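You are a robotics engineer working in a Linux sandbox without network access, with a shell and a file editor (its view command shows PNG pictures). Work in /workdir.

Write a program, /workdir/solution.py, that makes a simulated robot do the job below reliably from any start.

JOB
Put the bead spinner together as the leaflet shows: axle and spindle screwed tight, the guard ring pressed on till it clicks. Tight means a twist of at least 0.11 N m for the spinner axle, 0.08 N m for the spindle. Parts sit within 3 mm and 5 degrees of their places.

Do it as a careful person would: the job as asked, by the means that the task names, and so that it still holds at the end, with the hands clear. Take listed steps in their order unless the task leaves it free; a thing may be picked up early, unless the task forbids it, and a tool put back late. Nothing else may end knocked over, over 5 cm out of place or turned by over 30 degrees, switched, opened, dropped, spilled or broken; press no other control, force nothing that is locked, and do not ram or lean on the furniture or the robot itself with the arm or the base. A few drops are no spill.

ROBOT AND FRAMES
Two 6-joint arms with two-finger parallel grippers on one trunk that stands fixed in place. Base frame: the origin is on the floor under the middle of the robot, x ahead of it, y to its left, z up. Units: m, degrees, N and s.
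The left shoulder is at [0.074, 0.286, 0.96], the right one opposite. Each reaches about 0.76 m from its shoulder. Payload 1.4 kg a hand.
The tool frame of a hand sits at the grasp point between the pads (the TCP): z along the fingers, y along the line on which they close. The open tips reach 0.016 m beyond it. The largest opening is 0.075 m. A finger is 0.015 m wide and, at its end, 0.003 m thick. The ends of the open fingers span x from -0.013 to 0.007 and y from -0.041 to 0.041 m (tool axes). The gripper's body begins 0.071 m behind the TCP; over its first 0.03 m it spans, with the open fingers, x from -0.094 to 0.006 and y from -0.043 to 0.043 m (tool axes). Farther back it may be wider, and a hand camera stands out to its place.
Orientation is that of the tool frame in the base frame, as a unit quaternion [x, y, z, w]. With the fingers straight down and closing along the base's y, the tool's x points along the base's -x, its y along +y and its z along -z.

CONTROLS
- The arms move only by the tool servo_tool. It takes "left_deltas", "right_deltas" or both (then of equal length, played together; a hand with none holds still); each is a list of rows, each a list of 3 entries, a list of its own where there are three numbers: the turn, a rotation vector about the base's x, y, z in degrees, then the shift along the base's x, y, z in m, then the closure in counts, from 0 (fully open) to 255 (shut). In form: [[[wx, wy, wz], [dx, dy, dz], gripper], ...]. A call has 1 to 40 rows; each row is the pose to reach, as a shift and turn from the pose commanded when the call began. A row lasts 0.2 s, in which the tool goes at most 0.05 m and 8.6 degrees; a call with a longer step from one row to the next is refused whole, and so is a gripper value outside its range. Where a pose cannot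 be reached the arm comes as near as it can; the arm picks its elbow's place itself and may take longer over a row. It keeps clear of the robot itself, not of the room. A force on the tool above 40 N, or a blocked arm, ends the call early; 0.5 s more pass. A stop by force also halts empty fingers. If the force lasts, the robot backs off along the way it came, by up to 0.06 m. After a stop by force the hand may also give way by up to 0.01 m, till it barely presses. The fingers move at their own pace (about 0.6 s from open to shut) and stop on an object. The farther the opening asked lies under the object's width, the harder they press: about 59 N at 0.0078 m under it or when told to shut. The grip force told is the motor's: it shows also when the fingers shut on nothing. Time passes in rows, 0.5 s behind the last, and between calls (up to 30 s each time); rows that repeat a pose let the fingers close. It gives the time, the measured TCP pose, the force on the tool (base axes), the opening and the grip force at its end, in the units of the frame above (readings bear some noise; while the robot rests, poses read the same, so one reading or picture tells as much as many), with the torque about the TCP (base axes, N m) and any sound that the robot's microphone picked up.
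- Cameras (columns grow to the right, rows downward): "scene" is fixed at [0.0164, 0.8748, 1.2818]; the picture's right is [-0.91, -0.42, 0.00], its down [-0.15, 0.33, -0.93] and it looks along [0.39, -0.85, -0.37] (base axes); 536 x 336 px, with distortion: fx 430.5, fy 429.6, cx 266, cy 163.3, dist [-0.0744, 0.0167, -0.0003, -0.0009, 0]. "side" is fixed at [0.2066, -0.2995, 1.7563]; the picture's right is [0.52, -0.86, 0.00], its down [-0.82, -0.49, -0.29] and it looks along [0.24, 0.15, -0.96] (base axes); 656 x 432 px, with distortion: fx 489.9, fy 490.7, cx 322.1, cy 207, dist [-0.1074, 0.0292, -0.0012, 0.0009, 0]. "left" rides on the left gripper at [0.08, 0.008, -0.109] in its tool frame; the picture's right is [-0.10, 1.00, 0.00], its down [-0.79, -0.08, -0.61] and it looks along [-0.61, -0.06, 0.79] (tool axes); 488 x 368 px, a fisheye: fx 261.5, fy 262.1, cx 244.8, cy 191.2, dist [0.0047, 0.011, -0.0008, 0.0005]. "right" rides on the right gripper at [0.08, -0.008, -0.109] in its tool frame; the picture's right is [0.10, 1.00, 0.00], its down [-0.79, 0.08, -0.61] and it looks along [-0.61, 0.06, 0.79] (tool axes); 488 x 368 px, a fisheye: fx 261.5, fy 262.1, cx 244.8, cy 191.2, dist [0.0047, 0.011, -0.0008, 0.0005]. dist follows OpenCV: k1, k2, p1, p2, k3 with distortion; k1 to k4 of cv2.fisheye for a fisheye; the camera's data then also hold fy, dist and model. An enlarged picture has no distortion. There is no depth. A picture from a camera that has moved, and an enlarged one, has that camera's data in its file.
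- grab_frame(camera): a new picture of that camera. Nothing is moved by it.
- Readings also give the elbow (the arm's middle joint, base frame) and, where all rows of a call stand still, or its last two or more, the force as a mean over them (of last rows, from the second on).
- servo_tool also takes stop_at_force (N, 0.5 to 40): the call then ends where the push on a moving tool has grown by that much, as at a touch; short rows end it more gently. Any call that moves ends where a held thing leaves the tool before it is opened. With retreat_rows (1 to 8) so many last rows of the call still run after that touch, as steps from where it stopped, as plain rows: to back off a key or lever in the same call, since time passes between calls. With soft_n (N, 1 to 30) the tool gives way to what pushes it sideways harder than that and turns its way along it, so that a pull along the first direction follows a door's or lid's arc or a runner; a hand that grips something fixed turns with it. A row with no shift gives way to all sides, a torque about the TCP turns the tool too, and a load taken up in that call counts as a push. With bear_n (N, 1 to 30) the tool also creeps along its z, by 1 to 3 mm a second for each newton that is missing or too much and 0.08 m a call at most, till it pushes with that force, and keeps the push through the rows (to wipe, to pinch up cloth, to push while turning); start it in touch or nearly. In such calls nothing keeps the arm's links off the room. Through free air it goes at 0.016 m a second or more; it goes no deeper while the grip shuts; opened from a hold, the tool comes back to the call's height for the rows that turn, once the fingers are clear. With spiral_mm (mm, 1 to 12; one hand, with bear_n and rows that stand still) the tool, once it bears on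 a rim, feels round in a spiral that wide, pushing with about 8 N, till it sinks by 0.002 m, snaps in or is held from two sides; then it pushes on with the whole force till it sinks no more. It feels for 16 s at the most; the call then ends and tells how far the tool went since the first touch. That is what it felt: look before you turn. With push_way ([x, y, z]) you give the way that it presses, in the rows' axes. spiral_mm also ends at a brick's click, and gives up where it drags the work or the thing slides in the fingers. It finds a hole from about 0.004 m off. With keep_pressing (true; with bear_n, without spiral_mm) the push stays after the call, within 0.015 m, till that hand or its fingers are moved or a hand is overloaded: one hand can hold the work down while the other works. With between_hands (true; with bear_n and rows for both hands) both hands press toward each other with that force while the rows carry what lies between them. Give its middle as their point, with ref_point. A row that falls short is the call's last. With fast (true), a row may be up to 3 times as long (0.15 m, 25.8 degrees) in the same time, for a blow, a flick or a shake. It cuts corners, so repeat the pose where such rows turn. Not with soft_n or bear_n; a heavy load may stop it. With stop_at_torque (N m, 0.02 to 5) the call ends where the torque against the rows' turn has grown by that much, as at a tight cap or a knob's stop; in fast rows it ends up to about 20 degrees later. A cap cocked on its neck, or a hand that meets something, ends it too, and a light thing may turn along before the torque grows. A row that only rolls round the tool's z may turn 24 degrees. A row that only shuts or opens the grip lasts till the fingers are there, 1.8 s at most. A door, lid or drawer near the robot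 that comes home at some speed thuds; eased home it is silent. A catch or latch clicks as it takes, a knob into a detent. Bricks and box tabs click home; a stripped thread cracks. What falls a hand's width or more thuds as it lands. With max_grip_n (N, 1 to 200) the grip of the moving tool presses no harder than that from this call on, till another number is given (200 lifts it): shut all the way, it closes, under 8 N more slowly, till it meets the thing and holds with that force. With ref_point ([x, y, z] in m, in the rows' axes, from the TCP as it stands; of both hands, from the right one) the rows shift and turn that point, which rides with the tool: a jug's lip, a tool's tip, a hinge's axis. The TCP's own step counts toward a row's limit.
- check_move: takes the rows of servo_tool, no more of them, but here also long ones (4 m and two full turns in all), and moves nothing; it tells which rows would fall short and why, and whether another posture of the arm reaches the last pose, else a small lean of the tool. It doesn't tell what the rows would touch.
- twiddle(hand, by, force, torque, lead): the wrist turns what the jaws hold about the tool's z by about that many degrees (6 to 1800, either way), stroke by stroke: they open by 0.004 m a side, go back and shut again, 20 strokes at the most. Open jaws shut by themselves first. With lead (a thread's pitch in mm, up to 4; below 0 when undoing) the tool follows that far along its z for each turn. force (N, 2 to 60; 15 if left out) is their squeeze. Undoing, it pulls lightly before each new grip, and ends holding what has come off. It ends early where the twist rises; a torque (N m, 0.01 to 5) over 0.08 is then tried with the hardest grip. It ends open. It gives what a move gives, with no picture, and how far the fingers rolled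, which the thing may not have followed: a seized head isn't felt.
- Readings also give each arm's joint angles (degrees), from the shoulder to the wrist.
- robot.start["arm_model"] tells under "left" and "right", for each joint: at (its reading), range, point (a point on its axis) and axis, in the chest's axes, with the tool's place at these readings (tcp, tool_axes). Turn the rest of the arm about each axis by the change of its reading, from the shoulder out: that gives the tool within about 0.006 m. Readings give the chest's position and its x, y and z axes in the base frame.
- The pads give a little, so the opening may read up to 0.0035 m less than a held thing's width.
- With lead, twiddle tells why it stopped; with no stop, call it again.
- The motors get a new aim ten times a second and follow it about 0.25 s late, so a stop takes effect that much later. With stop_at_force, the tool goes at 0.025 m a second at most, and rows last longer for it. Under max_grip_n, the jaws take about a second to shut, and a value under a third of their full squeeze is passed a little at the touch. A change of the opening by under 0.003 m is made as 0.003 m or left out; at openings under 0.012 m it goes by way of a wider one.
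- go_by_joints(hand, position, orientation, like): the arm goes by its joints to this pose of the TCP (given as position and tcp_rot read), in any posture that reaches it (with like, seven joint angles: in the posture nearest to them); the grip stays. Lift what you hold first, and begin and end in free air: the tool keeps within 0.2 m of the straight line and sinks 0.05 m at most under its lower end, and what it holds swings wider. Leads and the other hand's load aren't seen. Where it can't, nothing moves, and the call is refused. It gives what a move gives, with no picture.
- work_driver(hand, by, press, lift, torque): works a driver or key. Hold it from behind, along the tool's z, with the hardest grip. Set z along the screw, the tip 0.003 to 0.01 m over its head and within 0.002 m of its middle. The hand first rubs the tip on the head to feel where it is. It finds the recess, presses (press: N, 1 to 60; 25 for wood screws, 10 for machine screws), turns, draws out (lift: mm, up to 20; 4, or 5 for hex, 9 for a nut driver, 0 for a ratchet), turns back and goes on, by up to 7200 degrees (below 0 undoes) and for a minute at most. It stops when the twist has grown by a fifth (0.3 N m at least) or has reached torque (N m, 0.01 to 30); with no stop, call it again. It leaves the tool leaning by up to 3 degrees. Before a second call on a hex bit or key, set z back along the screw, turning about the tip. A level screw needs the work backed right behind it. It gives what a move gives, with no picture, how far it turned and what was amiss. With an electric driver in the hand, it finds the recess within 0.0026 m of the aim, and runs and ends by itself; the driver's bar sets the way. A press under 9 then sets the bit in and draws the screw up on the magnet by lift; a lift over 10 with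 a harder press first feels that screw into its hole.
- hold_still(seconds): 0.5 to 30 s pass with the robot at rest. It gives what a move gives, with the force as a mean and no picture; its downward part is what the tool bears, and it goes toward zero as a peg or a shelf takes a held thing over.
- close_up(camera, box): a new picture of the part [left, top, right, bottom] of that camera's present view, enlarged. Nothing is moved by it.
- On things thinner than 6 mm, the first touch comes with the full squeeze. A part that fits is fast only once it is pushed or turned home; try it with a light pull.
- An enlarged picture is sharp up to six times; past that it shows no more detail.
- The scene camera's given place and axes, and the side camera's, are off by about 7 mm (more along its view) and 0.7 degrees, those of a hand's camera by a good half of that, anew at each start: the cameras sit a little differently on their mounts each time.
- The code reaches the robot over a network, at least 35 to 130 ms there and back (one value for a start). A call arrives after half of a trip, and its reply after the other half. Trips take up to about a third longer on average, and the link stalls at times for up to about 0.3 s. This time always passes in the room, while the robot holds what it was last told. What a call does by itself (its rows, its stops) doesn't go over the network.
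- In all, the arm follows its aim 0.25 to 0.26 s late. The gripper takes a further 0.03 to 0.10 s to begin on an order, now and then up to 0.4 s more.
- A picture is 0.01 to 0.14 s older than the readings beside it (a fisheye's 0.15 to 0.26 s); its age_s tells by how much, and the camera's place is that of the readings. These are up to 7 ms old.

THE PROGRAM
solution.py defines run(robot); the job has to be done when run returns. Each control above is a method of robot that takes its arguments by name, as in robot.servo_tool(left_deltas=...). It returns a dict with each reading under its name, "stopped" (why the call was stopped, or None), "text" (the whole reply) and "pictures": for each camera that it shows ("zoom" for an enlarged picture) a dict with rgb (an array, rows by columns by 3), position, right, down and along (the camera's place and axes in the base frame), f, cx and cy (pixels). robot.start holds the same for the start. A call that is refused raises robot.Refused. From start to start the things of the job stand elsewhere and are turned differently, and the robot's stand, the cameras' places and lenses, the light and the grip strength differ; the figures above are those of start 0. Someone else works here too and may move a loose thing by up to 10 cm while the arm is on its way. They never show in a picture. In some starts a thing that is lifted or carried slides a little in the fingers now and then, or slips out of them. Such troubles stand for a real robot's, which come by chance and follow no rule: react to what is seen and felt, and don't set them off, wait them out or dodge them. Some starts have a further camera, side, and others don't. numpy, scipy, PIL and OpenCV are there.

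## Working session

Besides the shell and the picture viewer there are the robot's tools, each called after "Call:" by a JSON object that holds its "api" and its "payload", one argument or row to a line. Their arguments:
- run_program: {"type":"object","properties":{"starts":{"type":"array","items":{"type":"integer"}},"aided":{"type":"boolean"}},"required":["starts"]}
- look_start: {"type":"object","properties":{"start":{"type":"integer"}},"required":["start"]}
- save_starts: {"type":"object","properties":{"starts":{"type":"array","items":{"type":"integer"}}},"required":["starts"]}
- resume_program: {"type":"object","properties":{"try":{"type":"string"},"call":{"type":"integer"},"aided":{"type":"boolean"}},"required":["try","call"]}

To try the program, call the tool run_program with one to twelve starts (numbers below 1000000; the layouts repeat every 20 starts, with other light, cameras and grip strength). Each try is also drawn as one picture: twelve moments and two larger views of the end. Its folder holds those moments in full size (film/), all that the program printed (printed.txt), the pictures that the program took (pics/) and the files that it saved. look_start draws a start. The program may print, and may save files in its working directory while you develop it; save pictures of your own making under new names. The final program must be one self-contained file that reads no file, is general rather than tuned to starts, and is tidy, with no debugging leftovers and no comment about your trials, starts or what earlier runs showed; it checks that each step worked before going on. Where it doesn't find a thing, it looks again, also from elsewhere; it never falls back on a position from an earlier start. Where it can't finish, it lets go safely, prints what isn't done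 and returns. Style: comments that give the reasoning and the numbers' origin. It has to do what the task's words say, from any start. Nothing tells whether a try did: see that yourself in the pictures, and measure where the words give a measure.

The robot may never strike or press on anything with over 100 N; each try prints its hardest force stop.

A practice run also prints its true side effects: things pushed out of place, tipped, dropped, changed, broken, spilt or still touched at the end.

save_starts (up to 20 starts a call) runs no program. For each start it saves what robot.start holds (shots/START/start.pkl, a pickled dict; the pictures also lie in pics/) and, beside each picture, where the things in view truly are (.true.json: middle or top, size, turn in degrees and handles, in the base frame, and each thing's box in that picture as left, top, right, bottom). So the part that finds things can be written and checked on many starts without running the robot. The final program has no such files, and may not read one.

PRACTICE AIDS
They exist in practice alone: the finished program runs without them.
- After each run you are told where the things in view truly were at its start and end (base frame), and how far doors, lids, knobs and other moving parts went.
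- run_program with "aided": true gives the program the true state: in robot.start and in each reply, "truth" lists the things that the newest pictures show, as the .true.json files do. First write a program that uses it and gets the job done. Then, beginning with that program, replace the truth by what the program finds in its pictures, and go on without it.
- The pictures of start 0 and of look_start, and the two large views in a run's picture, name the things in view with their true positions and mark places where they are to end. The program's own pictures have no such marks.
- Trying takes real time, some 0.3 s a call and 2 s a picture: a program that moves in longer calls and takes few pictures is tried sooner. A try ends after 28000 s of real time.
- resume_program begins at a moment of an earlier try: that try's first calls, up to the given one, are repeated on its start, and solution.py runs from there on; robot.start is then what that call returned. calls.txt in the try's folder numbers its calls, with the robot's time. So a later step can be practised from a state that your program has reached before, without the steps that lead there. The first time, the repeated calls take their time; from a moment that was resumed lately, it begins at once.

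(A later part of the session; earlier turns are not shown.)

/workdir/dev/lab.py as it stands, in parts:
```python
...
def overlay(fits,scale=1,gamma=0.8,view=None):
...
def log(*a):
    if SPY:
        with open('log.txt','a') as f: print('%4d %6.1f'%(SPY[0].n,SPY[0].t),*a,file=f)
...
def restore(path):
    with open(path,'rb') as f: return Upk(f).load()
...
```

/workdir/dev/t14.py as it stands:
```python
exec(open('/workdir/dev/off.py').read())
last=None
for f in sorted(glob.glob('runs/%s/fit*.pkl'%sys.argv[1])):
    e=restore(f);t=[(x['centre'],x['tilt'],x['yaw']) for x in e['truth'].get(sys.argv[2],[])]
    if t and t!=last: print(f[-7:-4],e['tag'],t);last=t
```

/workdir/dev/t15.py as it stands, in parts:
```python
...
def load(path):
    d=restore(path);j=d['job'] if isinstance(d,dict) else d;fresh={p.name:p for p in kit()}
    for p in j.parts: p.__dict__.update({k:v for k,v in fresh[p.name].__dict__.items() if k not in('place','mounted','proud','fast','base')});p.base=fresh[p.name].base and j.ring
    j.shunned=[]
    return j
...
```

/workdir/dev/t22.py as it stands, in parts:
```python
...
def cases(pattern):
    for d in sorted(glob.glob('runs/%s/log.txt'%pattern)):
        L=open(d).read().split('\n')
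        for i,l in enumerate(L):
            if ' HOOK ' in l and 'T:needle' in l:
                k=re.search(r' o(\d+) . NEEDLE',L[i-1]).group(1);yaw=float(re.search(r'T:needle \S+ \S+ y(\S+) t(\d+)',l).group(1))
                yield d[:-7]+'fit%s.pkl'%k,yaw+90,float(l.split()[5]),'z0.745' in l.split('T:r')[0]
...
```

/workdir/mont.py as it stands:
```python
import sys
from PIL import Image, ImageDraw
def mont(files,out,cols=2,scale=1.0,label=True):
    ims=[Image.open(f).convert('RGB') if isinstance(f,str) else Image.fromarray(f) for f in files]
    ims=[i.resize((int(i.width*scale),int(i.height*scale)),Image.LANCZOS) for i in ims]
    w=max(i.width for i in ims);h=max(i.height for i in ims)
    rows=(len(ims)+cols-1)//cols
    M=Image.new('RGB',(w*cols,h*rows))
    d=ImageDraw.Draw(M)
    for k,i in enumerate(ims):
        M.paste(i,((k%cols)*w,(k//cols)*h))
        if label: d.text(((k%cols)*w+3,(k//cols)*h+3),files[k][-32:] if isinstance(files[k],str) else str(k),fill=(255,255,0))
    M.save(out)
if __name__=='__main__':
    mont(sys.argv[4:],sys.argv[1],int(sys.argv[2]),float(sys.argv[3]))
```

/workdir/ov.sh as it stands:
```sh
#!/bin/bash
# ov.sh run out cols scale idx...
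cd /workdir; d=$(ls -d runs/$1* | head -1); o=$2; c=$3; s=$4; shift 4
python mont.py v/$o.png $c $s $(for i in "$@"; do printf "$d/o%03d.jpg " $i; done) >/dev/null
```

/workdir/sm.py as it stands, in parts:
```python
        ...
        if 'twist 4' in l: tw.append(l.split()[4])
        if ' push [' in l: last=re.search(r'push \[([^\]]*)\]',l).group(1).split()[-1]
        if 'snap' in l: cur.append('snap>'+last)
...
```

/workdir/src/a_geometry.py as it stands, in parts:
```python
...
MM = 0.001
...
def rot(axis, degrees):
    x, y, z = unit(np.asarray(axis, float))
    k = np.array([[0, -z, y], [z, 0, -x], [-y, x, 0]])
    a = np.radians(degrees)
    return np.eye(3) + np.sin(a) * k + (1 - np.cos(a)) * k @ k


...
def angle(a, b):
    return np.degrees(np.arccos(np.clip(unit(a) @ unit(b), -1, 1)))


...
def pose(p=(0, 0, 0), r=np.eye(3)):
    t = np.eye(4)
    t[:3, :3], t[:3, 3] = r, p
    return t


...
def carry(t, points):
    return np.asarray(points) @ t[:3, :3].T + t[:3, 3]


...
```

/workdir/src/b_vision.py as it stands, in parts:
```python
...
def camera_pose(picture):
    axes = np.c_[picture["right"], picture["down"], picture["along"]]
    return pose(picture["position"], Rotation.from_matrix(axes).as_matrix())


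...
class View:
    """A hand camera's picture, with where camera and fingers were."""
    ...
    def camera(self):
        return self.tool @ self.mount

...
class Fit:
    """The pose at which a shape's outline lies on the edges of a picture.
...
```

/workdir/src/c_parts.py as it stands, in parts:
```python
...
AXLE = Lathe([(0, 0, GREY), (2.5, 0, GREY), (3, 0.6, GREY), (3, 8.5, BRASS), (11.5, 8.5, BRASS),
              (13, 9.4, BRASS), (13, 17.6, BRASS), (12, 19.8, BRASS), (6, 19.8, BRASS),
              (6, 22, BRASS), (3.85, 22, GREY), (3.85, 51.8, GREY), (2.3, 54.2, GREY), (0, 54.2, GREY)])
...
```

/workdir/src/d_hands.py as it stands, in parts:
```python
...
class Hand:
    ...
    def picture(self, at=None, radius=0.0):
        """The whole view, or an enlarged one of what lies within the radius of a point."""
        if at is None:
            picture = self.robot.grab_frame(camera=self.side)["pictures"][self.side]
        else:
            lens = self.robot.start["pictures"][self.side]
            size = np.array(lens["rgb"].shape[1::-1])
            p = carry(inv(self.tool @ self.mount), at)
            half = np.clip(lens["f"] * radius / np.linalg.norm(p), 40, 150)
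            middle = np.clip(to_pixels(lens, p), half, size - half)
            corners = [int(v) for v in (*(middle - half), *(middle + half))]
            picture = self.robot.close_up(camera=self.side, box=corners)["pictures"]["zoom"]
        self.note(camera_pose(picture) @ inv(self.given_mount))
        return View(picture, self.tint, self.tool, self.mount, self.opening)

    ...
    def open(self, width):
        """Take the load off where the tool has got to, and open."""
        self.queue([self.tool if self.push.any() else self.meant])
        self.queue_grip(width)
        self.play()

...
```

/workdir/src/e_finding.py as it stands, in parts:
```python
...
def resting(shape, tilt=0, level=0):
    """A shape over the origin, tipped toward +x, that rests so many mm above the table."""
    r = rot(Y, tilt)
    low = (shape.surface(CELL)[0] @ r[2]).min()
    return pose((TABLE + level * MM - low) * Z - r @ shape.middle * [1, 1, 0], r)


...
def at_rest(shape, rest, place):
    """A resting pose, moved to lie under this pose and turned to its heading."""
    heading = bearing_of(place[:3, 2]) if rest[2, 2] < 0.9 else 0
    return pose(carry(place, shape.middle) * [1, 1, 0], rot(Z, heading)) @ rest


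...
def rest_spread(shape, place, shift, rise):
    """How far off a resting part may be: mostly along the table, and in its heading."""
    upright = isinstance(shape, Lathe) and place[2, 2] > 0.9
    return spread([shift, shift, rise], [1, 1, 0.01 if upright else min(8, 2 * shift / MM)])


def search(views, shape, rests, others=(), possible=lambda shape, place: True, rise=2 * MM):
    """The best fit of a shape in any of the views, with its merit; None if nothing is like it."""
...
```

View /workdir/v/a.png

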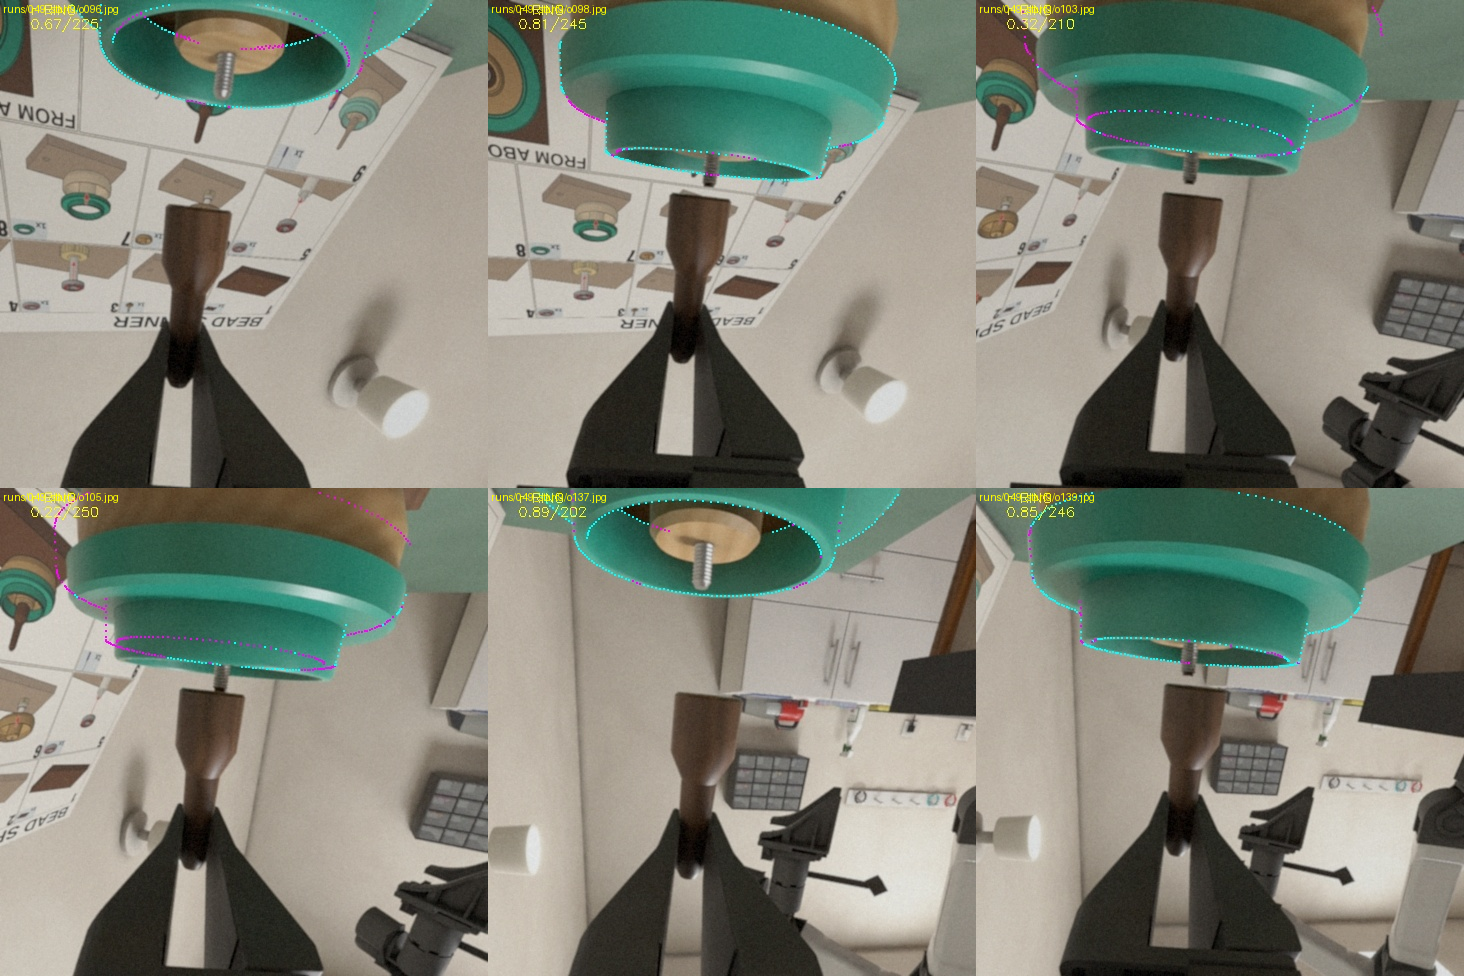

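```bash
cd /workdir && cat src/b_vision.py | sed -n 1,400p
```

```text
# ---------------------------------------------------------------- pictures

# Colours are told by log(red / green) and log(blue / green), counted from the table's green.
# That takes out shade, exposure and each camera's cast. Given: the middle and the spread.
COLOURS = {"table": (0.0, 0.0, 0.08, 0.10), "grey": (0.24, 0.10, 0.11, 0.14),
           "dark wood": (0.57, -0.10, 0.18, 0.20), "pale wood": (0.50, -0.27, 0.13, 0.19),
           "brass": (0.50, -1.10, 0.22, 0.45), "red": (1.35, 0.05, 0.35, 0.25),
           "purple": (0.70, 0.85, 0.25, 0.35), "teal": (-1.15, -0.03, 0.50, 0.22)}


def likeness(features, colour):
    a, b, spread_a, spread_b = COLOURS[colour]
    d = ((features[..., 0] - a) / spread_a) ** 2 + ((features[..., 1] - b) / spread_b) ** 2
    return 1 / (1 + (d / 2.5) ** 2)


def chroma(rgb):
    """The two colour ratios and, weighted low because shadows change it, the brightness."""
    log = np.log(rgb + 4)
    return np.dstack([log[..., 0] - log[..., 1], log[..., 2] - log[..., 1], 0.25 * log.mean(2)])


def table_tint(rgb):
    c = chroma(cv2.GaussianBlur(rgb.astype(np.float32), (0, 0), 1))
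    green = (c[..., 0] < -0.06) & (c[..., 0] > -0.5) & (rgb[..., 1] > 50)
    return np.float32([*np.median(c[green][:, :2], axis=0), 0])


def sample(image, uv, border=cv2.BORDER_REPLICATE):
    """Values at pixel places of shape (rows, columns, 2)."""
    return cv2.remap(image, uv.astype(np.float32), None, cv2.INTER_LINEAR, borderMode=border)


def camera_pose(picture):
    axes = np.c_[picture["right"], picture["down"], picture["along"]]
    return pose(picture["position"], Rotation.from_matrix(axes).as_matrix())


def to_pixels(lens, p):
    """Pixels of points in the camera's frame, for a fisheye picture or an enlarged one."""
    if lens.get("model") == "fisheye":
        r = np.hypot(p[..., 0], p[..., 1]) + 1e-12
        t = np.arctan2(r, p[..., 2])
        scale = t * np.polyval([*lens["dist"][::-1], 1], t * t) / r
    else:
        scale = 1 / np.maximum(p[..., 2], 1e-3)
    return (p[..., :2] * (scale[..., None] * [lens["f"], lens.get("fy", lens["f"])])
            + [lens["cx"], lens["cy"]])


class View:
    """A hand camera's picture, with where camera and fingers were."""

    def __init__(self, picture, tint, tool, mount, opening):
        self.lens, self.tool, self.mount, self.opening = picture, tool, mount, opening
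        self.rgb = cv2.GaussianBlur(picture["rgb"].astype(np.float32), (0, 0), 0.7)
        self.tint, self.features = tint, chroma(self.rgb) - tint
        self.size = np.array(self.rgb.shape[1::-1])

    @property
    def camera(self):
        return self.tool @ self.mount

    def pixels(self, points):
        return to_pixels(self.lens, carry(inv(self.camera), points))

    def pixel_size(self, point):
        return np.linalg.norm(point - self.camera[:3, 3]) / self.lens["f"]

    def without(self, things):
        """A mask of the picture that is 0 where these things, as (shape, pose), are."""
        mask = np.ones(self.rgb.shape[:2], np.uint8)
        for shape, place in things:
            hull = cv2.convexHull(np.int32(self.pixels(carry(place, shape.surface(5 * MM)[0]))))
            cv2.fillConvexPoly(mask, hull, 0)
        return cv2.erode(mask, np.ones((9, 9)))

    def shows(self, points, margin=1 * MM):
        """Whether points are in the picture and not behind the hand's own fingers."""
        uv = self.pixels(points)
        inside = ((uv > 3) & (uv < self.size - 4)).all(-1)
        if self.opening is None:
            return inside
        eye = self.mount[:3, 3]
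        rays = carry(inv(self.tool), points) - eye
        length = np.linalg.norm(rays, axis=-1, keepdims=True)
        steps = np.minimum(np.arange(0.08, 0.2, 2 * MM), length - 2 * margin)
        walk = eye + unit(rays)[:, None] * steps[..., None]
        return inside & ~in_gripper(walk, self.opening, margin).any(1)


# ---------------------------------------------------------------- shapes and their outlines

def circle(centre, radius, step):
    """Points of a level circle, the way along it and the way outward."""
    a = np.linspace(0, 2 * np.pi, max(12, int(2 * np.pi * radius / step)), endpoint=False)
    out = np.c_[np.cos(a), np.sin(a), 0 * a]
    return centre + radius * out, np.cross(Z, out), out


def line(a, b, out, step):
    n = max(1, round(np.linalg.norm(b - a) / step))
    s = (np.arange(n)[:, None] + 0.5) / n
    return a + s * (b - a), np.tile(unit(b - a), (n, 1)), np.tile(out, (n, 1))


def box(low, high, step):
    """Points all over the faces of a box."""
    p = np.stack(np.meshgrid(*(np.linspace(a, b, int((b - a) / step) + 2) for a, b in zip(low, high))), -1)
    return p[(np.isclose(p, low) | np.isclose(p, high)).any(-1)]


def joined(pieces):
    """One list of points, ways along, ways out and colours from such pieces."""
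    return (*(np.vstack([piece[k] for piece in pieces]) for k in range(3)),
            np.concatenate([[piece[3]] * len(piece[0]) for piece in pieces]))


class Lathe:
    """A turned part. Its section is a list of (radius, height, colour of the face that follows)
    in mm, running anticlockwise."""

    def __init__(self, section):
        self.section = np.array([row[:2] for row in section]) * MM
        self.colours = [row[2] for row in section]
        self.radius, self.height = self.section.max(0)
        self.middle = self.height / 2 * Z
        self.size = np.hypot(2 * self.radius, self.height)
        self.solid = np.zeros((1100, 600), np.uint8)     # the section in cells of 0.1 mm
        cv2.fillPoly(self.solid, [np.int32(np.round(self.section * 1e4)) + [0, 1]], 1)

    @functools.cache
    def surface(self, step):
        """Points all over the part, and their colours."""
        rings = [(*circle(z * Z, r, step), colour)
                 for a, b, colour in zip(self.section, np.roll(self.section, -1, 0), self.colours)
                 for r, z in np.linspace(a, b, int(np.hypot(*(b - a)) / step) + 1, endpoint=False)]
        return joined(rings)[::3]

    def holds(self, p):
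        r = np.clip(np.hypot(p[..., 0], p[..., 1]) * 1e4 + 0.5, 0, 599).astype(int)
        return self.solid[np.clip(p[..., 2] * 1e4 + 1.5, 0, 1099).astype(int), r] > 0

    def hides(self, points, eye):
        """Whether the part lies between these points and the eye."""
        way = unit(eye - points)
        first = np.maximum(((self.middle - points) * way).sum(1) - self.size / 2, 0)
        steps = first[:, None] + np.arange(0, self.size, 0.7 * MM)
        return self.holds(points[:, None] + way[:, None] * steps[..., None]).any(1)

    def outline(self, eye, step):
        """The edges at which the part hides what is behind it, seen from the eye."""
        ends = np.roll(self.section, -1, axis=0)
        normals = unit((ends - self.section)[:, ::-1] * [1, -1])
        reach, side = np.hypot(*eye[:2]), np.arctan2(eye[1], eye[0])
        pieces = []
        for i, ((r, z), (r2, z2), (nr, nz)) in enumerate(zip(self.section, ends, normals)):
            if r > 0 and np.cross(np.r_[normals[i - 1], 0], [nr, nz, 0])[2] > 0.01:
                p, along, out = circle(z * Z, r, step)
                before, after = (n[0] * out + n[1] * Z for n in normals[[i - 1, i]])
                facing = [((eye - p) * n).sum(1) > 0 for n in (before, after)]
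                for k in (0, 1):
                    edge = facing[k] & ~facing[1 - k]
                    pieces.append((p[edge], along[edge], unit(before + after)[edge],
                                   self.colours[i - 1 + k]))
            elif self.colours[i] != self.colours[i - 1] and min(nz, normals[i - 1, 1]) > 0.99:
                pieces.append((*circle(z * Z, r, step), self.colours[i]))
            grazing = nr * r - nz * (eye[2] - z)
            if nr > 0 and abs(grazing) < nr * reach:
                for a in side + np.array([-1, 1]) * np.arccos(grazing / (nr * reach)):
                    out = np.array([np.cos(a), np.sin(a), 0])
                    pieces.append((*line(r * out + z * Z, r2 * out + z2 * Z, nr * out + nz * Z,
                                         step), self.colours[i]))
        p, along, out, colours = joined([piece for piece in pieces if len(piece[0])])
        seen = ~self.hides(p + 0.3 * MM * out + 0.5 * MM * unit(eye - p), eye)
        return p[seen], along[seen], out[seen], colours[seen]


class Stack:
    """Turned parts on one axis, given as (part, height of its lower end)."""

    def __init__(self, members):
        self.members = members
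        self.height = max(shape.height + z for shape, z in members)
        self.middle = self.height / 2 * Z
        self.size = np.hypot(2 * max(shape.radius for shape, _ in members), self.height)

    def hides(self, points, eye):
        return np.any([shape.hides(points - z * Z, eye - z * Z) for shape, z in self.members], axis=0)

    def outline(self, eye, step):
        p, along, out, colours = (np.concatenate(column) for column in zip(*(
            (p + z * Z, *rest) for shape, z in self.members
            for p, *rest in [shape.outline(eye - z * Z, step)])))
        seen = ~self.hides(p + 0.3 * MM * out + 0.5 * MM * unit(eye - p), eye)
        return p[seen], along[seen], out[seen], colours[seen]


class Block:
    """A board that stands on z = 0. Marks are circles (x, radius, colour) on its top's middle
    line; one without a colour is a hole."""

    def __init__(self, size, colour, marks=()):
        self.half, self.colour, self.marks = np.array(size) * MM / 2, colour, marks
        self.height, self.middle = 2 * self.half[2], self.half[2] * Z
        self.size = 2 * np.linalg.norm(self.half)

    @functools.cache
    def surface(self, step):
        p = box(self.middle - self.half, self.middle + self.half, step)
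        colours = np.full(len(p), self.colour)
        for x, r, colour in self.marks:
            colours[np.linalg.norm(p - [x * MM, 0, self.height], axis=1) < r * MM] = colour or self.colour
        return p, colours

    def hides(self, points, eye):
        ends = (self.middle + [-self.half, self.half] - points[:, None]) / (eye - points + 1e-12)[:, None]
        return np.maximum(ends.min(1).max(1), 0) < ends.max(1).min(1)

    def outline(self, eye, step):
        pieces = []
        for a, way in itertools.product((0, 1), (-1, 1)):
            out, run = way * np.eye(3)[a], self.half * np.eye(3)[1 - a]
            low = out * self.half
            # A side in shadow hides its lower edge, so the upper one counts too; where the side
            # shows so narrow that the two could be mistaken for each other, neither does.
            shown = self.height * np.sin(np.arctan2((eye - low) @ out, eye[2])) / step
            if not 0.3 < shown < 1:
                top = low + self.height * Z
                pieces.append((*line(top - run, top + run, out + Z, step), self.colour))
            if shown >= 1:
                pieces.append((*line(low - run, low + run, out - Z, step), self.colour))
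        for x, r, colour in self.marks:
            p, along, out = circle(np.array([x * MM, 0, self.height]), r * MM, step / 2)
            pieces.append((p, along, out, colour) if colour else (p, along, -out, self.colour))
        return joined(pieces)


# ---------------------------------------------------------------- fitting a shape to a picture

class Fit:
    """The pose at which a shape's outline lies on the edges of a picture.

    It begins at a guess whose spread (m and degrees, as a covariance) tells how far off it may
    be. Support is the share of the outline that met an edge; surprise is how far from the guess
    it ends, in spreads."""

    def __init__(self, view, shape, guess, spread, covers=()):
        self.view, self.shape, self.guess, self.covers = view, shape, guess, covers
        self.pose, self.support, self.count = guess, 0.0, 0
        self.prior, self.information = np.linalg.inv(spread), np.zeros((6, 6))
        self.pixel = pixel = view.pixel_size(carry(guess, shape.middle))
        self.step = max(4 * pixel, shape.size / 70)
        shift, turn = np.sqrt(np.diag(spread)).reshape(2, 3).max(1)
        reach = np.clip(2.5 * shift / pixel, 6, 120)
        span = np.clip(max(reach / 2, np.radians(turn) * shape.size / pixel), 6, 30)
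        if reach > 12:
            self.slide(reach)
        for span in (span, span, max(5, span / 2)):
            self.search(int(span))
        for span in (4, 3, 3):
            self.refine(span)
        off = difference(guess, self.pose)
        self.surprise = np.sqrt(off @ self.prior @ off)

    def outline(self):
        """The visible outline: points, their pixels, outward normals there, and colours."""
        eye, r = self.view.camera[:3, 3], self.pose[:3, :3]
        p, along, out, colours = self.shape.outline(carry(inv(self.pose), eye), self.step)
        p = carry(self.pose, p)
        seen = self.view.shows(p)
        for shape, place in self.covers:
            seen &= ~shape.hides(carry(inv(place), p), carry(inv(place), eye))
        p, along, out = p[seen], along[seen] @ r.T, out[seen] @ r.T
        uv = self.view.pixels(p)
        normal = unit(self.view.pixels(p + 1e-5 * along) - uv)[:, ::-1] * [1, -1]
        normal *= np.sign(((self.view.pixels(p + 1e-5 * out) - uv) * normal).sum(1))[:, None]
        return p, uv, normal, colours[seen]

    def slopes(self, p, uv, normal):
        """How far each outline point moves outward, in pixels, as the pose changes."""
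        slope = np.stack([((self.view.pixels(p + 1e-5 * e) - uv) * normal).sum(1) * 1e5
                          for e in np.eye(3)], 1)
        return np.c_[slope, np.cross(p - self.pose[:3, 3], slope) * np.pi / 180]

    def contrast(self, uv, normal, colours, gap):
        """How well places look like an edge with the part's colour inside and another outside."""
        inner = sample(self.view.features, uv - gap * normal[:, None])
        outer = sample(self.view.features, uv + gap * normal[:, None])
        strength = np.linalg.norm(inner - outer, axis=2)
        strength /= np.hypot(strength, 0.25)
        for colour in set(colours):
            rows = colours == colour
            strength[rows] *= likeness(inner[rows], colour) * (1 - 0.5 * likeness(outer[rows], colour))
        return strength

    def slide(self, reach):
        """Try the outline all over the part of the picture where it may be."""
        p, uv, normal, colours = self.outline()
        if len(p) < 8:
            return
        pitch = max(1.5, reach / 20)
        line_of = np.arange(-reach, reach + 0.1, pitch)
        shifts = np.stack(np.meshgrid(line_of, line_of), -1).reshape(-1, 2)
        score = self.contrast(uv[:, None] + shifts, normal, colours, pitch + 1)
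        score = score.mean(0) * (1 - 0.2 * (shifts ** 2).sum(1) / reach ** 2)
        # The likeliest change of the pose that brings about the best shift in the picture.
        middle = p.mean(0)
        slope = self.slopes(np.array([middle] * 2), self.view.pixels(middle), np.eye(2))
        self.pose = moved(self.pose, np.linalg.solve(self.prior + slope.T @ slope,
                                                     slope.T @ shifts[score.argmax()]))

    def search(self, span):
        """Draw many small sets of edges near the outline, and keep the pose of the set that
        the rest of the outline agrees with best."""
        p, uv, normal, colours = self.outline()
        if len(p) < 8:
            return
        s = np.arange(-span, span + 1.0)
        profile = self.contrast(uv[:, None] + normal[:, None] * s[:, None], normal, colours, 2)
        peaks = profile * (profile >= cv2.dilate(profile, np.ones((1, 5))))
        chance = peaks.ravel().astype(float) ** 3 + 1e-12
        point, offset = np.divmod(np.random.default_rng(0).choice(
            chance.size, (600, 7), p=chance / chance.sum()), len(s))
        slope, off = self.slopes(p, uv, normal), difference(self.guess, self.pose)
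        rows = slope[point].transpose(0, 2, 1)
        steps = np.linalg.solve(rows @ slope[point] + self.prior,
                                rows @ s[offset][..., None] - (self.prior @ off)[:, None])[..., 0]
        steps[0] = 0
        near = np.pad(cv2.GaussianBlur(peaks, (7, 1), 1.3), ((0, 0), (1, 1))) / 0.31
        met = near[np.arange(len(p)), np.clip(np.round(steps @ slope.T) + span + 1, 0,
                                              len(s) + 1).astype(int)]
        doubt = (((steps + off) @ self.prior) * (steps + off)).sum(1)
        self.pose = moved(self.pose, steps[(met.mean(1) - 0.002 * doubt).argmax()])

    def edges(self, uv, normal, colours, span):
        """For each outline point, the distance along its normal to the best edge, if any."""
        s = np.arange(-span, span + 0.1, 0.5)
        strength = self.contrast(uv[:, None] + normal[:, None] * s[:, None], normal, colours, 2)
        best = (strength * (1 - 0.4 * (s / span) ** 2)).argmax(1)
        # Ratios of colours pull an edge toward its darker side, so it is placed by the plain values.
        s = s[best, None] + np.arange(-2.5, 2.6, 0.5)
        at = uv[:, None] + normal[:, None] * s[..., None]
        slope = ((sample(self.view.rgb, at + 0.75 * normal[:, None])
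                  - sample(self.view.rgb, at - 0.75 * normal[:, None])) ** 2).sum(2) ** 2 + 1e-9
        return (slope * s).sum(1) / slope.sum(1), strength[np.arange(len(uv)), best] > 0.12

    def refine(self, span):
        p, uv, normal, colours = self.outline()
        self.count, self.support = len(p), 0.0
        if len(p) < 8:
            return
        gap, found = self.edges(uv, normal, colours, span)
        slope = self.slopes(p, uv, normal)
        off, step = difference(self.guess, self.pose), np.zeros(6)
        # Edges are good to half a pixel and the shapes to 0.12 mm. Neighbours share their errors,
        # so the whole outline counts as 50 measurements.
        worth = 50 / max(50, len(p)) / (0.5 ** 2 + (0.12 * MM / self.pixel) ** 2)
        for scale in (span, span / 2, span / 3, span / 4, span / 4):
            weight = worth * found / (1 + ((gap - slope @ step) / scale) ** 2) ** 2
            self.information = slope.T @ (weight[:, None] * slope)
            step = np.linalg.solve(self.information + self.prior,
                                   slope.T @ (weight * gap) - self.prior @ off)
        self.pose = moved(self.pose, step)
        self.support = np.mean(found & (np.abs(gap - slope @ step) < 1.3))


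def spread(shift, turn, axes=np.eye(3), lever=np.zeros(3)):
    """The covariance of a pose that is so far off (m, degrees) along and about these axes. The
    lever runs from the point that it turns about to its origin."""
    both = np.kron(np.eye(2), axes)
    both[:3, 3:] = np.cross(axes.T, lever).T * np.pi / 180
    return both @ np.diag(np.r_[np.broadcast_to(shift, 3), np.broadcast_to(turn, 3)] ** 2) @ both.T
```

```bash
cd /workdir && cat src/c_parts.py src/e_finding.py; cat dev/off.py dev/synth.py
```

```text
# ---------------------------------------------------------------- the parts

# Sizes in mm, as measured in enlarged pictures of the parts.
GREY, BRASS, DARK, PALE = "grey", "brass", "dark wood", "pale wood"
FOOT = Block((162, 116, 20.5), DARK, [(-23, 7.25, BRASS), (63, 6.5, None)])
NEEDLE_HOLE = np.array([63, 0, 20.5]) * MM
RACK = Block((216, 44, 15), PALE)
PEG = Lathe([(0, 0, GREY), (4, 0, GREY), (4, 30, GREY), (0, 30, GREY)])
PEGS = np.array([-90, -48, -6]) * MM
AXLE = Lathe([(0, 0, GREY), (2.5, 0, GREY), (3, 0.6, GREY), (3, 8.5, BRASS), (11.5, 8.5, BRASS),
              (13, 9.4, BRASS), (13, 17.6, BRASS), (12, 19.8, BRASS), (6, 19.8, BRASS),
              (6, 22, BRASS), (3.85, 22, GREY), (3.85, 51.8, GREY), (2.3, 54.2, GREY), (0, 54.2, GREY)])
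SPINDLE = Lathe([(0, 0, DARK), (11.4, 0, DARK), (12, 0.6, DARK), (12, 19.8, DARK), (7, 30.2, DARK),
                 (5.9, 67.8, DARK), (3.9, 72, DARK), (0, 72, DARK)])
BEARING = Lathe([(4.2, 0, GREY), (10.4, 0, GREY), (11, 0.6, GREY), (11, 6.4, GREY), (10.4, 7, GREY),
                 (9.36, 7, "red"), (5.93, 7, GREY), (4.2, 7, GREY)])
SLEEVE = Lathe([(4.2, 0, GREY), (7, 0, GREY), (7, 16, GREY), (4.7, 16, GREY), (4.2, 15.5, GREY)])
BOWL = Lathe([(r, z, PALE) for r, z in ((0, 0), (34, 0), (44.8, 5.3), (48.7, 13.3), (50, 17), (50, 33.8),
                                        (49.2, 34.6), (46.6, 34.6), (45.8, 33.8), (45.8, 20), (30, 8),
                                        (17, 8), (17, 46.8), (15.3, 48.5))]
             + [(2.9, 48.5, GREY), (2.9, 58.4, GREY), (2.3, 59, GREY), (0, 59, GREY)])
RING = Lathe([(r, z, "teal") for r, z in ((50.5, 0), (53.5, 0), (53.5, 8.9), (52.2, 10.4), (39.5, 12),
                                          (39.5, 23.9), (35.9, 23.9), (35.9, 6.2), (50.5, 6.6))])
NEEDLE = Lathe([(r, z, "purple") for r, z in ((0, 0), (5, 0), (6, 1.6), (6, 44.4), (3.1, 50.5), (0, 50.5))])
# The needle's wire rises from the handle and bends toward +x through three eighths of a circle.
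STEM = np.arange(51, 91.5)[:, None] * Z * MM
HOOK = np.array([(11.2, 0, 91.4) - 11.2 * rot(Y, a) @ X for a in range(5, 136, 5)]) * MM


class Fingers:
    """The outline of both fingertips as their own camera sees it, in the tool frame."""

    # From the back of one finger over its end to the swept edge of its pad; y from the pad.
    CORNERS = np.array([(7, 13.05, -30), (7, 6.44, -14), (7, 3.99, 0), (7, 2.38, 9), (7, 1.16, 15.3),
                        (7, 0, 15.3), (-5.3, 0, 15.3), (-12.76, 0, 8), (-22.63, 0, -5),
                        (-30.63, 0, -18)]) * MM
    middle, size = np.zeros(3), 0.09

    def __init__(self, opening):
        self.opening = opening

    def outline(self, eye, step):
        pieces = []
        for side in (1, -1):
            corners = (self.CORNERS + self.opening / 2 * Y) * [1, side, 1]
            for a, b in zip(corners, corners[1:]):
                pieces.append((*line(a, b, side * unit(np.cross(b - a, eye - a)), step), GREY))
        return joined(pieces)


# ---------------------------------------------------------------- finding things on the table

def plan_grid(cell):
    """The part of the table's plane that the arms can work on."""
    return np.stack(np.meshgrid(np.arange(0.15, 0.78, cell), np.arange(-0.6, 0.46, cell), TABLE,
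                                indexing="ij"), -1)[:, :, 0]


CELL = 2 * MM
PLAN = plan_grid(CELL)


def resting(shape, tilt=0, level=0):
    """A shape over the origin, tipped toward +x, that rests so many mm above the table."""
    r = rot(Y, tilt)
    low = (shape.surface(CELL)[0] @ r[2]).min()
    return pose((TABLE + level * MM - low) * Z - r @ shape.middle * [1, 1, 0], r)


def squared(shape, place):
    """A turned part's pose without the roll about its own axis, which no picture shows: a
    standing one is set upright, and a lying one gets its x downward."""
    if isinstance(shape, Block):
        return pose(place[:3, 3], rot(Z, bearing_of(place[:3, 0])))
    axis = place[:3, 2]
    r = np.eye(3) if axis[2] > 0.9 else rot(Z, bearing_of(axis)) @ rot(Y, angle(axis, Z))
    return pose(carry(place, shape.middle) - r @ shape.middle, r)


def at_rest(shape, rest, place):
    """A resting pose, moved to lie under this pose and turned to its heading."""
    heading = bearing_of(place[:3, 2]) if rest[2, 2] < 0.9 else 0
    return pose(carry(place, shape.middle) * [1, 1, 0], rot(Z, heading)) @ rest


def settled(shape, rests, place):
    """The nearest pose in which a turned part can really rest."""
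    ends = np.array([[0, 0, 0], shape.height * Z])
    return min((at_rest(shape, rest, place) for rest in rests),
               key=lambda rest: np.abs(carry(rest, ends) - carry(place, ends)).sum())


def stencils(shape, rest):
    """For each colour of a resting shape, a filter that answers to that colour where the shape
    has it from above, and to its lack around the shape; and the mean height of what shows."""
    p, colours = shape.surface(CELL / 2)
    p = carry(rest, p)
    order, half = np.argsort(p[:, 2]), int(shape.size / 2 / CELL) + 6
    top = np.full((2 * half + 1,) * 2, -1)
    top[tuple(np.round(p[order, :2] / CELL).astype(int).T + half)] = order
    away = distance_transform_edt(top < 0)
    around = (away > 1.5) & (away < 4.5)
    masks = {colour: (top >= 0) & (colours[top] == colour) for colour in set(colours)}
    return ({colour: np.float32(mask / mask.sum() - 0.8 * around / around.sum())
             for colour, mask in masks.items() if mask.sum() > 15}, p[top[top >= 0], 2].mean())


def sightings(view, shape, rest, others, count=3):
    """The likeliest places of a shape that rests so, by its colours, as (score, pose)."""
    filters, level = stencils(shape, rest)
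    uv, mask = view.pixels(PLAN + (level - TABLE) * Z), view.without(others)
    maps = {colour: sample(np.float32(likeness(view.features, colour) * mask), uv, cv2.BORDER_CONSTANT)
            for colour in filters}
    headings = [0] if isinstance(shape, Lathe) and rest[2, 2] > 0.9 else range(0, 360, 12)
    scores = []
    for heading in headings:
        scores.append(0)
        for colour, kernel in filters.items():
            spin = cv2.getRotationMatrix2D((len(kernel) // 2,) * 2, heading, 1)
            scores[-1] += cv2.filter2D(maps[colour], -1, cv2.warpAffine(kernel, spin, kernel.shape))
    best, found = np.max(scores, axis=0) / len(filters), []
    for _ in range(count):
        i, j = np.unravel_index(best.argmax(), best.shape)
        if best[i, j] < 0.12:
            break
        heading = headings[np.argmax([score[i, j] for score in scores])]
        found.append((best[i, j], pose(PLAN[i, j] * [1, 1, 0], rot(Z, heading)) @ rest))
        best[np.linalg.norm(PLAN - PLAN[i, j], axis=2) < 0.6 * shape.size] = 0
    return found


def rest_spread(shape, place, shift, rise):
    """How far off a resting part may be: mostly along the table, and in its heading."""
    upright = isinstance(shape, Lathe) and place[2, 2] > 0.9
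    return spread([shift, shift, rise], [1, 1, 0.01 if upright else min(8, 2 * shift / MM)])


def search(views, shape, rests, others=(), possible=lambda shape, place: True, rise=2 * MM):
    """The best fit of a shape in any of the views, with its merit; None if nothing is like it."""
    seen = [(score, place, view) for view in views for rest in rests
            for score, place in sightings(view, shape, rest, others) if possible(shape, place)]
    fits = []
    for score, place, view in sorted(seen, key=lambda s: -s[0])[:8]:
        fit = Fit(view, shape, place, rest_spread(shape, place, 4 * MM + rise, rise))
        fit.merit = (fit.support + score) / 2 * ramp(fit.count, 8, 24)
        fits.append(fit)
    return max(fits, key=lambda fit: fit.merit, default=None)


HOOK_TURNS = np.arange(0, 360, 1.5)


def hook_scores(view, place):
    """For each turn of the needle's hook from the x axis of its handle's pose, the mm of wire that
    it accounts for. Polished wire has no colour of its own: it is a thin line unlike both its sides."""
    image, pixel = np.log(view.rgb + 12), view.pixel_size(carry(place, HOOK[0])) / MM
    shifts = np.stack(np.meshgrid(*[np.arange(-3, 3.1, 0.2)] * 2), -1).reshape(-1, 2) / pixel
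    doubt = 0.2 * ((shifts * pixel) ** 2).sum(1)

    def worth(points, weight):
        uv = view.pixels(points)
        along = np.gradient(uv, axis=0)
        across = unit(along)[:, None, ::-1] * [1, -1] * 1.1 / pixel
        mid, *sides = (sample(image, uv[:, None] + shifts + k * across) for k in (0, -1, 1))
        a, b = (mid - side for side in sides)
        ridge = np.sqrt(np.maximum((a * b).sum(2), 0))
        length = np.linalg.norm(along, axis=1) * pixel * weight * view.shows(points)
        return length @ (ridge / np.hypot(ridge, 0.2) - 0.3)

    stem = carry(place, STEM)
    stem_worth, near_stem = worth(stem[-20:], 1) - doubt, cKDTree(view.pixels(stem))
    scores = []
    for turn in HOOK_TURNS:
        hook = carry(place @ pose(r=rot(Z, turn)), HOOK)
        apart = ramp(near_stem.query(view.pixels(hook))[0] * pixel, 0.6, 1.4)
        scores.append((worth(hook, apart) + stem_worth).max() - stem_worth.max())
    return np.array(scores)


def clutter(views, known):
    """Points on whatever else stands on the table, and the table's front and left edges.

    Space is free where some view sees the green top through it. What is never seen free counts
    as 85 mm high, like the tallest parts of the other kit, and rises toward the middle of a wide
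    patch as a leaning leaflet does."""
    cell, heights = 6 * MM, np.arange(0, 0.09, 0.01)
    grid = plan_grid(cell)
    free = np.zeros((len(heights), *grid.shape[:2]), bool)
    for view in views:
        green = (likeness(view.features, "table") > 0.3) & (view.rgb[..., 1] > 25)
        clear = cv2.erode(np.float32(green | (view.without(known) == 0)), np.ones((4, 4)))
        near = np.linalg.norm(grid - view.camera[:3, 3], axis=2) < 0.56
        for layer, height in zip(free, heights):
            layer |= near & (sample(clear, view.pixels(grid + height * Z), cv2.BORDER_CONSTANT) > 0.5)
    top = grid[cv2.morphologyEx(np.uint8(free[0]), cv2.MORPH_OPEN, np.ones((5, 5))) > 0]
    front, left = np.percentile(top[:, 0], 1), np.percentile(top[:, 1], 99.5)
    tall = np.maximum(0.085, 1.3 * cell * distance_transform_edt(~free[0]))
    height = np.where(free.any(0), heights[free.argmax(0)], tall)
    height *= (grid[..., 0] > front + 0.02) & (grid[..., 1] < left - 0.02)
    height = cv2.dilate(height, np.ones((3, 3)))       # views that disagree eat into a thing
    lowest_beside = cv2.erode(height, np.ones((3, 3)))
    points = [grid[(z <= height) & (z > lowest_beside - cell) & (height > 0)] + z * Z
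              for z in np.arange(cell, 0.27, cell)]
    return np.vstack(points), front, left
# offline helpers
import glob,sys,os,pickle
sys.path.insert(0,'/workdir');os.chdir('/workdir')
for f in sorted(glob.glob('/workdir/src/[a-z]_*.py'))+['/workdir/dev/lab.py']: exec(compile(open(f).read(),f,'exec'))
from mont import mont
def viewof(e): return View(e['lens'],e['tint'],e['tool'],e['mount'],e['opening'])
def refit(path):
    e=restore(path);return Fit(viewof(e),e['shape'],e['guess'],e['spread'],e['covers'])
exec(open('/workdir/dev/t15.py').read().split('class Stop')[0])
import json
def truths(s): 
    out={}
    for f in glob.glob(f'shots/{s}/pics/*.true.json'):
        for t in json.load(open(f))['things']: out.setdefault(t['name'],t)
    return out
def synth(s,mounted=7):
    j=load('runs/041_start17/job_7.pkl');T=truths(s);f=T['spinner foot']
    lf=T.get('leaflet');old=np.array([0.747,-0.02,0])
    c=j.clutter;c=c[(c[:,0]>0.62)&(abs(c[:,1]+.02)<.2)]
    j.clutter=c+((np.array([*lf['centre'][:2],0])-old) if lf else np.array([f['centre'][0]-.554,f['centre'][1]+.022,0]))
    j.calibration.state[:]=0;j.calibration.state[24:]=*f['centre'][:2],f['yaw']
    r=T.get('peg block') or dict(centre=[f['centre'][0]-.036,f['centre'][1]-.158],yaw=0);j.rack=pose([*r['centre'][:2],TABLE],rot(Z,r['yaw']))
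    if j.rack[0,0]<0: j.rack=j.rack@pose(r=rot(Z,180))
    for i,p in enumerate(j.parts): p.mounted=i<mounted;p.place=None;p.proud=0
    j.needle.place=pose(carry(j.rack,j.needle.slot))
    return j
```

```bash
cd /workdir && awk '/^--- 27 /,/^--- 31 /' runs/049_start4/replies.txt | grep -vE "^left_|^chest|elbow|joint" | cut -c1-220; python dev/t14.py 049_start4 "spinner axle" | head -8; ./ov.sh 049_start4 a 4 0.75 15 16 17 18; cat dev/t15.py; grep -h "FINGER\|TIP\|PAD\|CORNER" src/a_geometry.py
```

```text
--- 27 servo_tool {'right_deltas': (3, array([-0.2, -0.3,  0.3]), array([ 0.9, -0. ,  3.1]), 255), 'max_grip_n': 30}
t: 82.1
right_position: [0.4922, -0.3299, 0.7653]
right_tcp_rot: [0.293, 0.954, 0.033, -0.061]
right_wrist_force: [-1.4, -0.1, 0.5]
right_mean force: [-1.92, 0.33, 0.27]
right_wrist_torque: [-0.02, 0.0, -0.03]
right_gripper_width: 0.0066
right_grip_force: 45.8
--- 28 servo_tool {'right_deltas': (9, array([-0.1, -0.3, -0.2]), array([ 0.9, -0.3, 38.8]), 255)}
t: 84.8
right_position: [0.4933, -0.3303, 0.7971]
right_tcp_rot: [0.292, 0.954, 0.032, -0.061]
right_wrist_force: [-0.8, 0.5, 0.4]
right_wrist_torque: [0.02, 0.01, 0.02]
right_gripper_width: 0.0
right_grip_force: 42.6
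stopped in row 9 (right hand): the held thing left the tool; the commanded pose is now the measured one
--- 29 servo_tool {'right_deltas': (4, array([-0., -0.,  0.]), array([-0.,  0.,  0.]), 204)}
t: 86.4
right_position: [0.4949, -0.3302, 0.7996]
right_tcp_rot: [0.292, 0.954, 0.032, -0.06]
right_wrist_force: [-0.9, 0.2, 0.6]
right_mean force: [-1.2, 0.23, 0.28]
right_wrist_torque: [-0.02, 0.03, 0.0]
right_gripper_width: 0.015
right_grip_force: 0.1
--- 30 servo_tool {'right_deltas': (6, array([-0.1, -0.4, -0. ]), array([ 2.2,  0.2, 55.8]), 204)}
t: 88.2
right_position: [0.4947, -0.3303, 0.8483]
right_tcp_rot: [0.293, 0.953, 0.032, -0.062]
right_wrist_force: [-0.4, -0.4, -0.6]
right_wrist_torque: [-0.01, -0.04, -0.01]
right_gripper_width: 0.015
right_grip_force: 0.1
--- 31 servo_tool {'right_deltas': (13, array([-2.5, -5.8,  4.7]), array([-276. ,  -86.5,  130. ]), 204)}
000 l sight [([0.484, -0.325, 0.753], 90, -15.0)]
009 l sight [([0.515, -0.33, 0.75], 105, 53.0)]
017 r AXLE [([0.463, -0.291, 0.75], 105, -7.0)]
019 r AXLE [([0.465, -0.292, 0.781], 105, -8.0)]
020 r sight [([0.54, -0.171, 0.81], 26, 103.0)]
022 r FOOT [([0.544, -0.167, 0.813], 25, 103.0)]
024 r FOOT [([0.545, -0.169, 0.796], 25, 103.0)]
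025 r AXLE [([0.535, -0.168, 0.779], 0, 106.0)]
exec(open('/workdir/dev/off.py').read())
def hd(tool): return '%d/%d'%(bearing_of(-tool[:3,0]+tool[:3,2]),angle(tool[:3,2],-Z))
def load(path):
    d=restore(path);j=d['job'] if isinstance(d,dict) else d;fresh={p.name:p for p in kit()}
    for p in j.parts: p.__dict__.update({k:v for k,v in fresh[p.name].__dict__.items() if k not in('place','mounted','proud','fast','base')});p.base=fresh[p.name].base and j.ring
    j.shunned=[]
    return j
class Stop(Exception): pass
def f_take(s,part,side,tool,held,width,opening):
    out.append('take %s %s rel%d'%(side[0],hd(tool),angle(held[:3,2],-Z)));h=s.hands[side];h.part,h.held=part,held;part.place=None;return h
def f_lay(s,hand,place): out.append('lay %s h%d'%(np.int32(mm(place[:2,3])),bearing_of(place[:3,2])));hand.part.place=place;hand.part=None
def f_put(s,hand,turn,mark,mouth,sink,heights):
    out.append('put %s tilt%d'%(hd(pose(r=turn)@inv(hand.held)),angle(turn[:,2],Z)));return lambda h:None
def f_go(s,hand,*a): hand.part=None
Bench.take=f_take;Bench.lay_down=f_lay;Bench.put_in=f_put;Bench.let_go=f_go;Bench.check_grip=Bench.inspect=Bench.hand_over=lambda *a:None
def f_leave(s,hand,part,*a): hand.part=None;part.mounted=True
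Job.leave=f_leave;Hand.lower=lambda *a:None
if __name__=='__main__':
  for path in sys.argv[1:]:
    j=load(path);out=[];t0=time.time()
    try:
        j.stand_axle_up();j.mount(j.axle,None,9,3.8,(30,8),5.2,5.2)
    except Trouble as e: out.append(str(e))
    print(path[-22:],' | '.join(out),round(time.time()-t0))
TIP, FINGER_EDGE = 0.016, 0.007
FINGER_Z = np.array([-0.062, -0.048, -0.040, -0.022, TIP])
FINGER_SWEEP = np.array([-0.097, -0.097, -0.065, -0.040, -0.006])
FINGER_BACK = np.array([0.030, 0.024, 0.020, 0.011, 0.003])
PAD = np.array([0, 0, 0.01])                  # where the pads mostly touch
CORNER = np.array([0.007, 0, 0.0153])         # the lowest point of leaning fingers
    finger = ((z < TIP + margin) & (x < FINGER_EDGE + margin) & (y > -margin)
              & (x > np.interp(z - margin, FINGER_Z, FINGER_SWEEP))
              & (y < np.interp(z, FINGER_Z, FINGER_BACK) + margin))
    return np.where(z > FINGER_Z[0], finger, (x < FINGER_EDGE + margin) & (y < 0.04))
```

View /workdir/v/a.png

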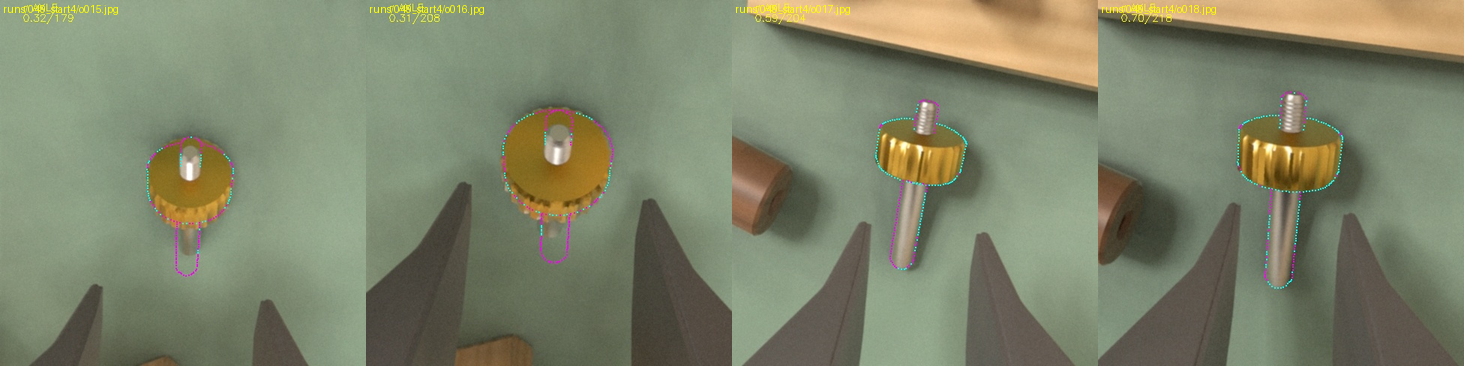

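```bash
cd /workdir && cat > dev/t23.py <<'EOF'
exec(open('/workdir/dev/off.py').read())
import json
from PIL import Image
def pic(path):
    d=json.load(open(path+'.json'));d['rgb']=np.array(Image.open(path+'.png').convert('RGB'));return d
ims=[]
for run in sorted(glob.glob('runs/04[79]_start*')):
    L=open(run+'/log.txt').read().split('\n')
    ins=[l for l in L if 'INSPECTED axle' in l]
    calls=[l.split() for l in open(run+'/calls.txt') if l[:1].isdigit()]
    zs=sorted(glob.glob(run+'/pics/*_zoom.json'));cz=[int(c[0]) for c in calls if c[-1]=='close_up']
    j=restore(run+'/job_1.pkl')['job']
    for l in ins:
        n=int(l.split()[0]);p=pic(zs[cz.index(n)][:-5]);import re
        x,y,z=[float(v) for v in re.search(r'\[([^\]]*)\]',l).group(1).split()];h=int(l.split(']')[1].split()[0]);tt=re.search(r' t(\d+)',l).group(1)
        v=View(p,j.hands['right'].tint,np.eye(4),camera_pose(p),None);r=[]
        for tilt in (90,105):
            pl=pose([x/1e3,y/1e3,0],rot(Z,h))@resting(AXLE,tilt)
            f=Fit(v,AXLE,pl,rest_spread(AXLE,pl,9*MM,4*MM));f=Fit(v,AXLE,at_rest(AXLE,resting(AXLE,tilt),f.pose),rest_spread(AXLE,pl,7*MM,2*MM));r.append(f)
        print(run[5:],n,'true',tt,'said',l.split(']')[1].split()[1],['%.2f s%.1f'%(f.support,f.surprise) for f in r],'view %d'%angle(carry(r[0].pose,AXLE.middle)-v.camera[:3,3],rot(Z,h)@X))
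        if run[5:] in('049_start4','049_start8'): ims+=[overlay([f])[120:380,120:380] for f in r]
cv2.imwrite('v/a.png',np.vstack([np.hstack(ims[i:i+6]) for i in range(0,len(ims)-5,6)])[...,::-1])
EOF
python dev/t23.py
```

```text
047_start1 19 true 90 said 89 ['0.63 s0.4', '0.53 s1.0'] view 97
047_start12 18 true 90 said 89 ['0.51 s0.8', '0.34 s0.6'] view 81
047_start2 18 true 90 said 89 ['0.60 s1.3', '0.35 s0.7'] view 70
047_start3 18 true 90 said 89 ['0.71 s1.8', '0.41 s0.8'] view 108
047_start3 34 true 105 said 104 ['0.43 s2.7', '0.55 s2.5'] view 114
047_start4 18 true 90 said 89 ['0.45 s3.0', '0.34 s1.4'] view 85
047_start6 18 true 105 said 104 ['0.47 s0.1', '0.68 s2.2'] view 84
047_start6 36 true 105 said 104 ['0.33 s0.6', '0.51 s2.0'] view 68
049_start10 18 true 90 said 89 ['0.64 s1.8', '0.42 s0.9'] view 72
049_start11 18 true 90 said 89 ['0.67 s1.3', '0.32 s0.8'] view 109
049_start11 34 true 105 said 104 ['0.44 s1.1', '0.70 s0.7'] view 119
049_start4 18 true 90 said 89 ['0.58 s4.1', '0.41 s2.0'] view 98
049_start4 46 true 105 said 89 ['0.43 s2.1', '0.34 s2.2'] view 99
049_start4 61 true 105 said 104 ['0.34 s1.8', '0.55 s2.5'] view 63
049_start5 18 true 90 said 89 ['0.56 s1.0', '0.47 s1.4'] view 94
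049_start8 18 true 90 said 89 ['0.57 s0.8', '0.34 s1.0'] view 70
049_start8 39 true 105 said 104 ['0.39 s0.8', '0.66 s1.8'] view 71
049_start8 42 true 105 said 104 ['0.55 s0.7', '0.66 s1.3'] view 95
049_start8 59 true 105 said 89 ['0.42 s0.2', '0.50 s0.2'] view 88
049_start8 62 true 105 said 104 ['0.49 s0.7', '0.55 s0.4'] view 68
049_start8 65 true 105 said 104 ['0.43 s0.7', '0.52 s0.6'] view 67
049_start9 18 true 90 said 89 ['0.69 s2.0', '0.37 s0.9'] view 73
```

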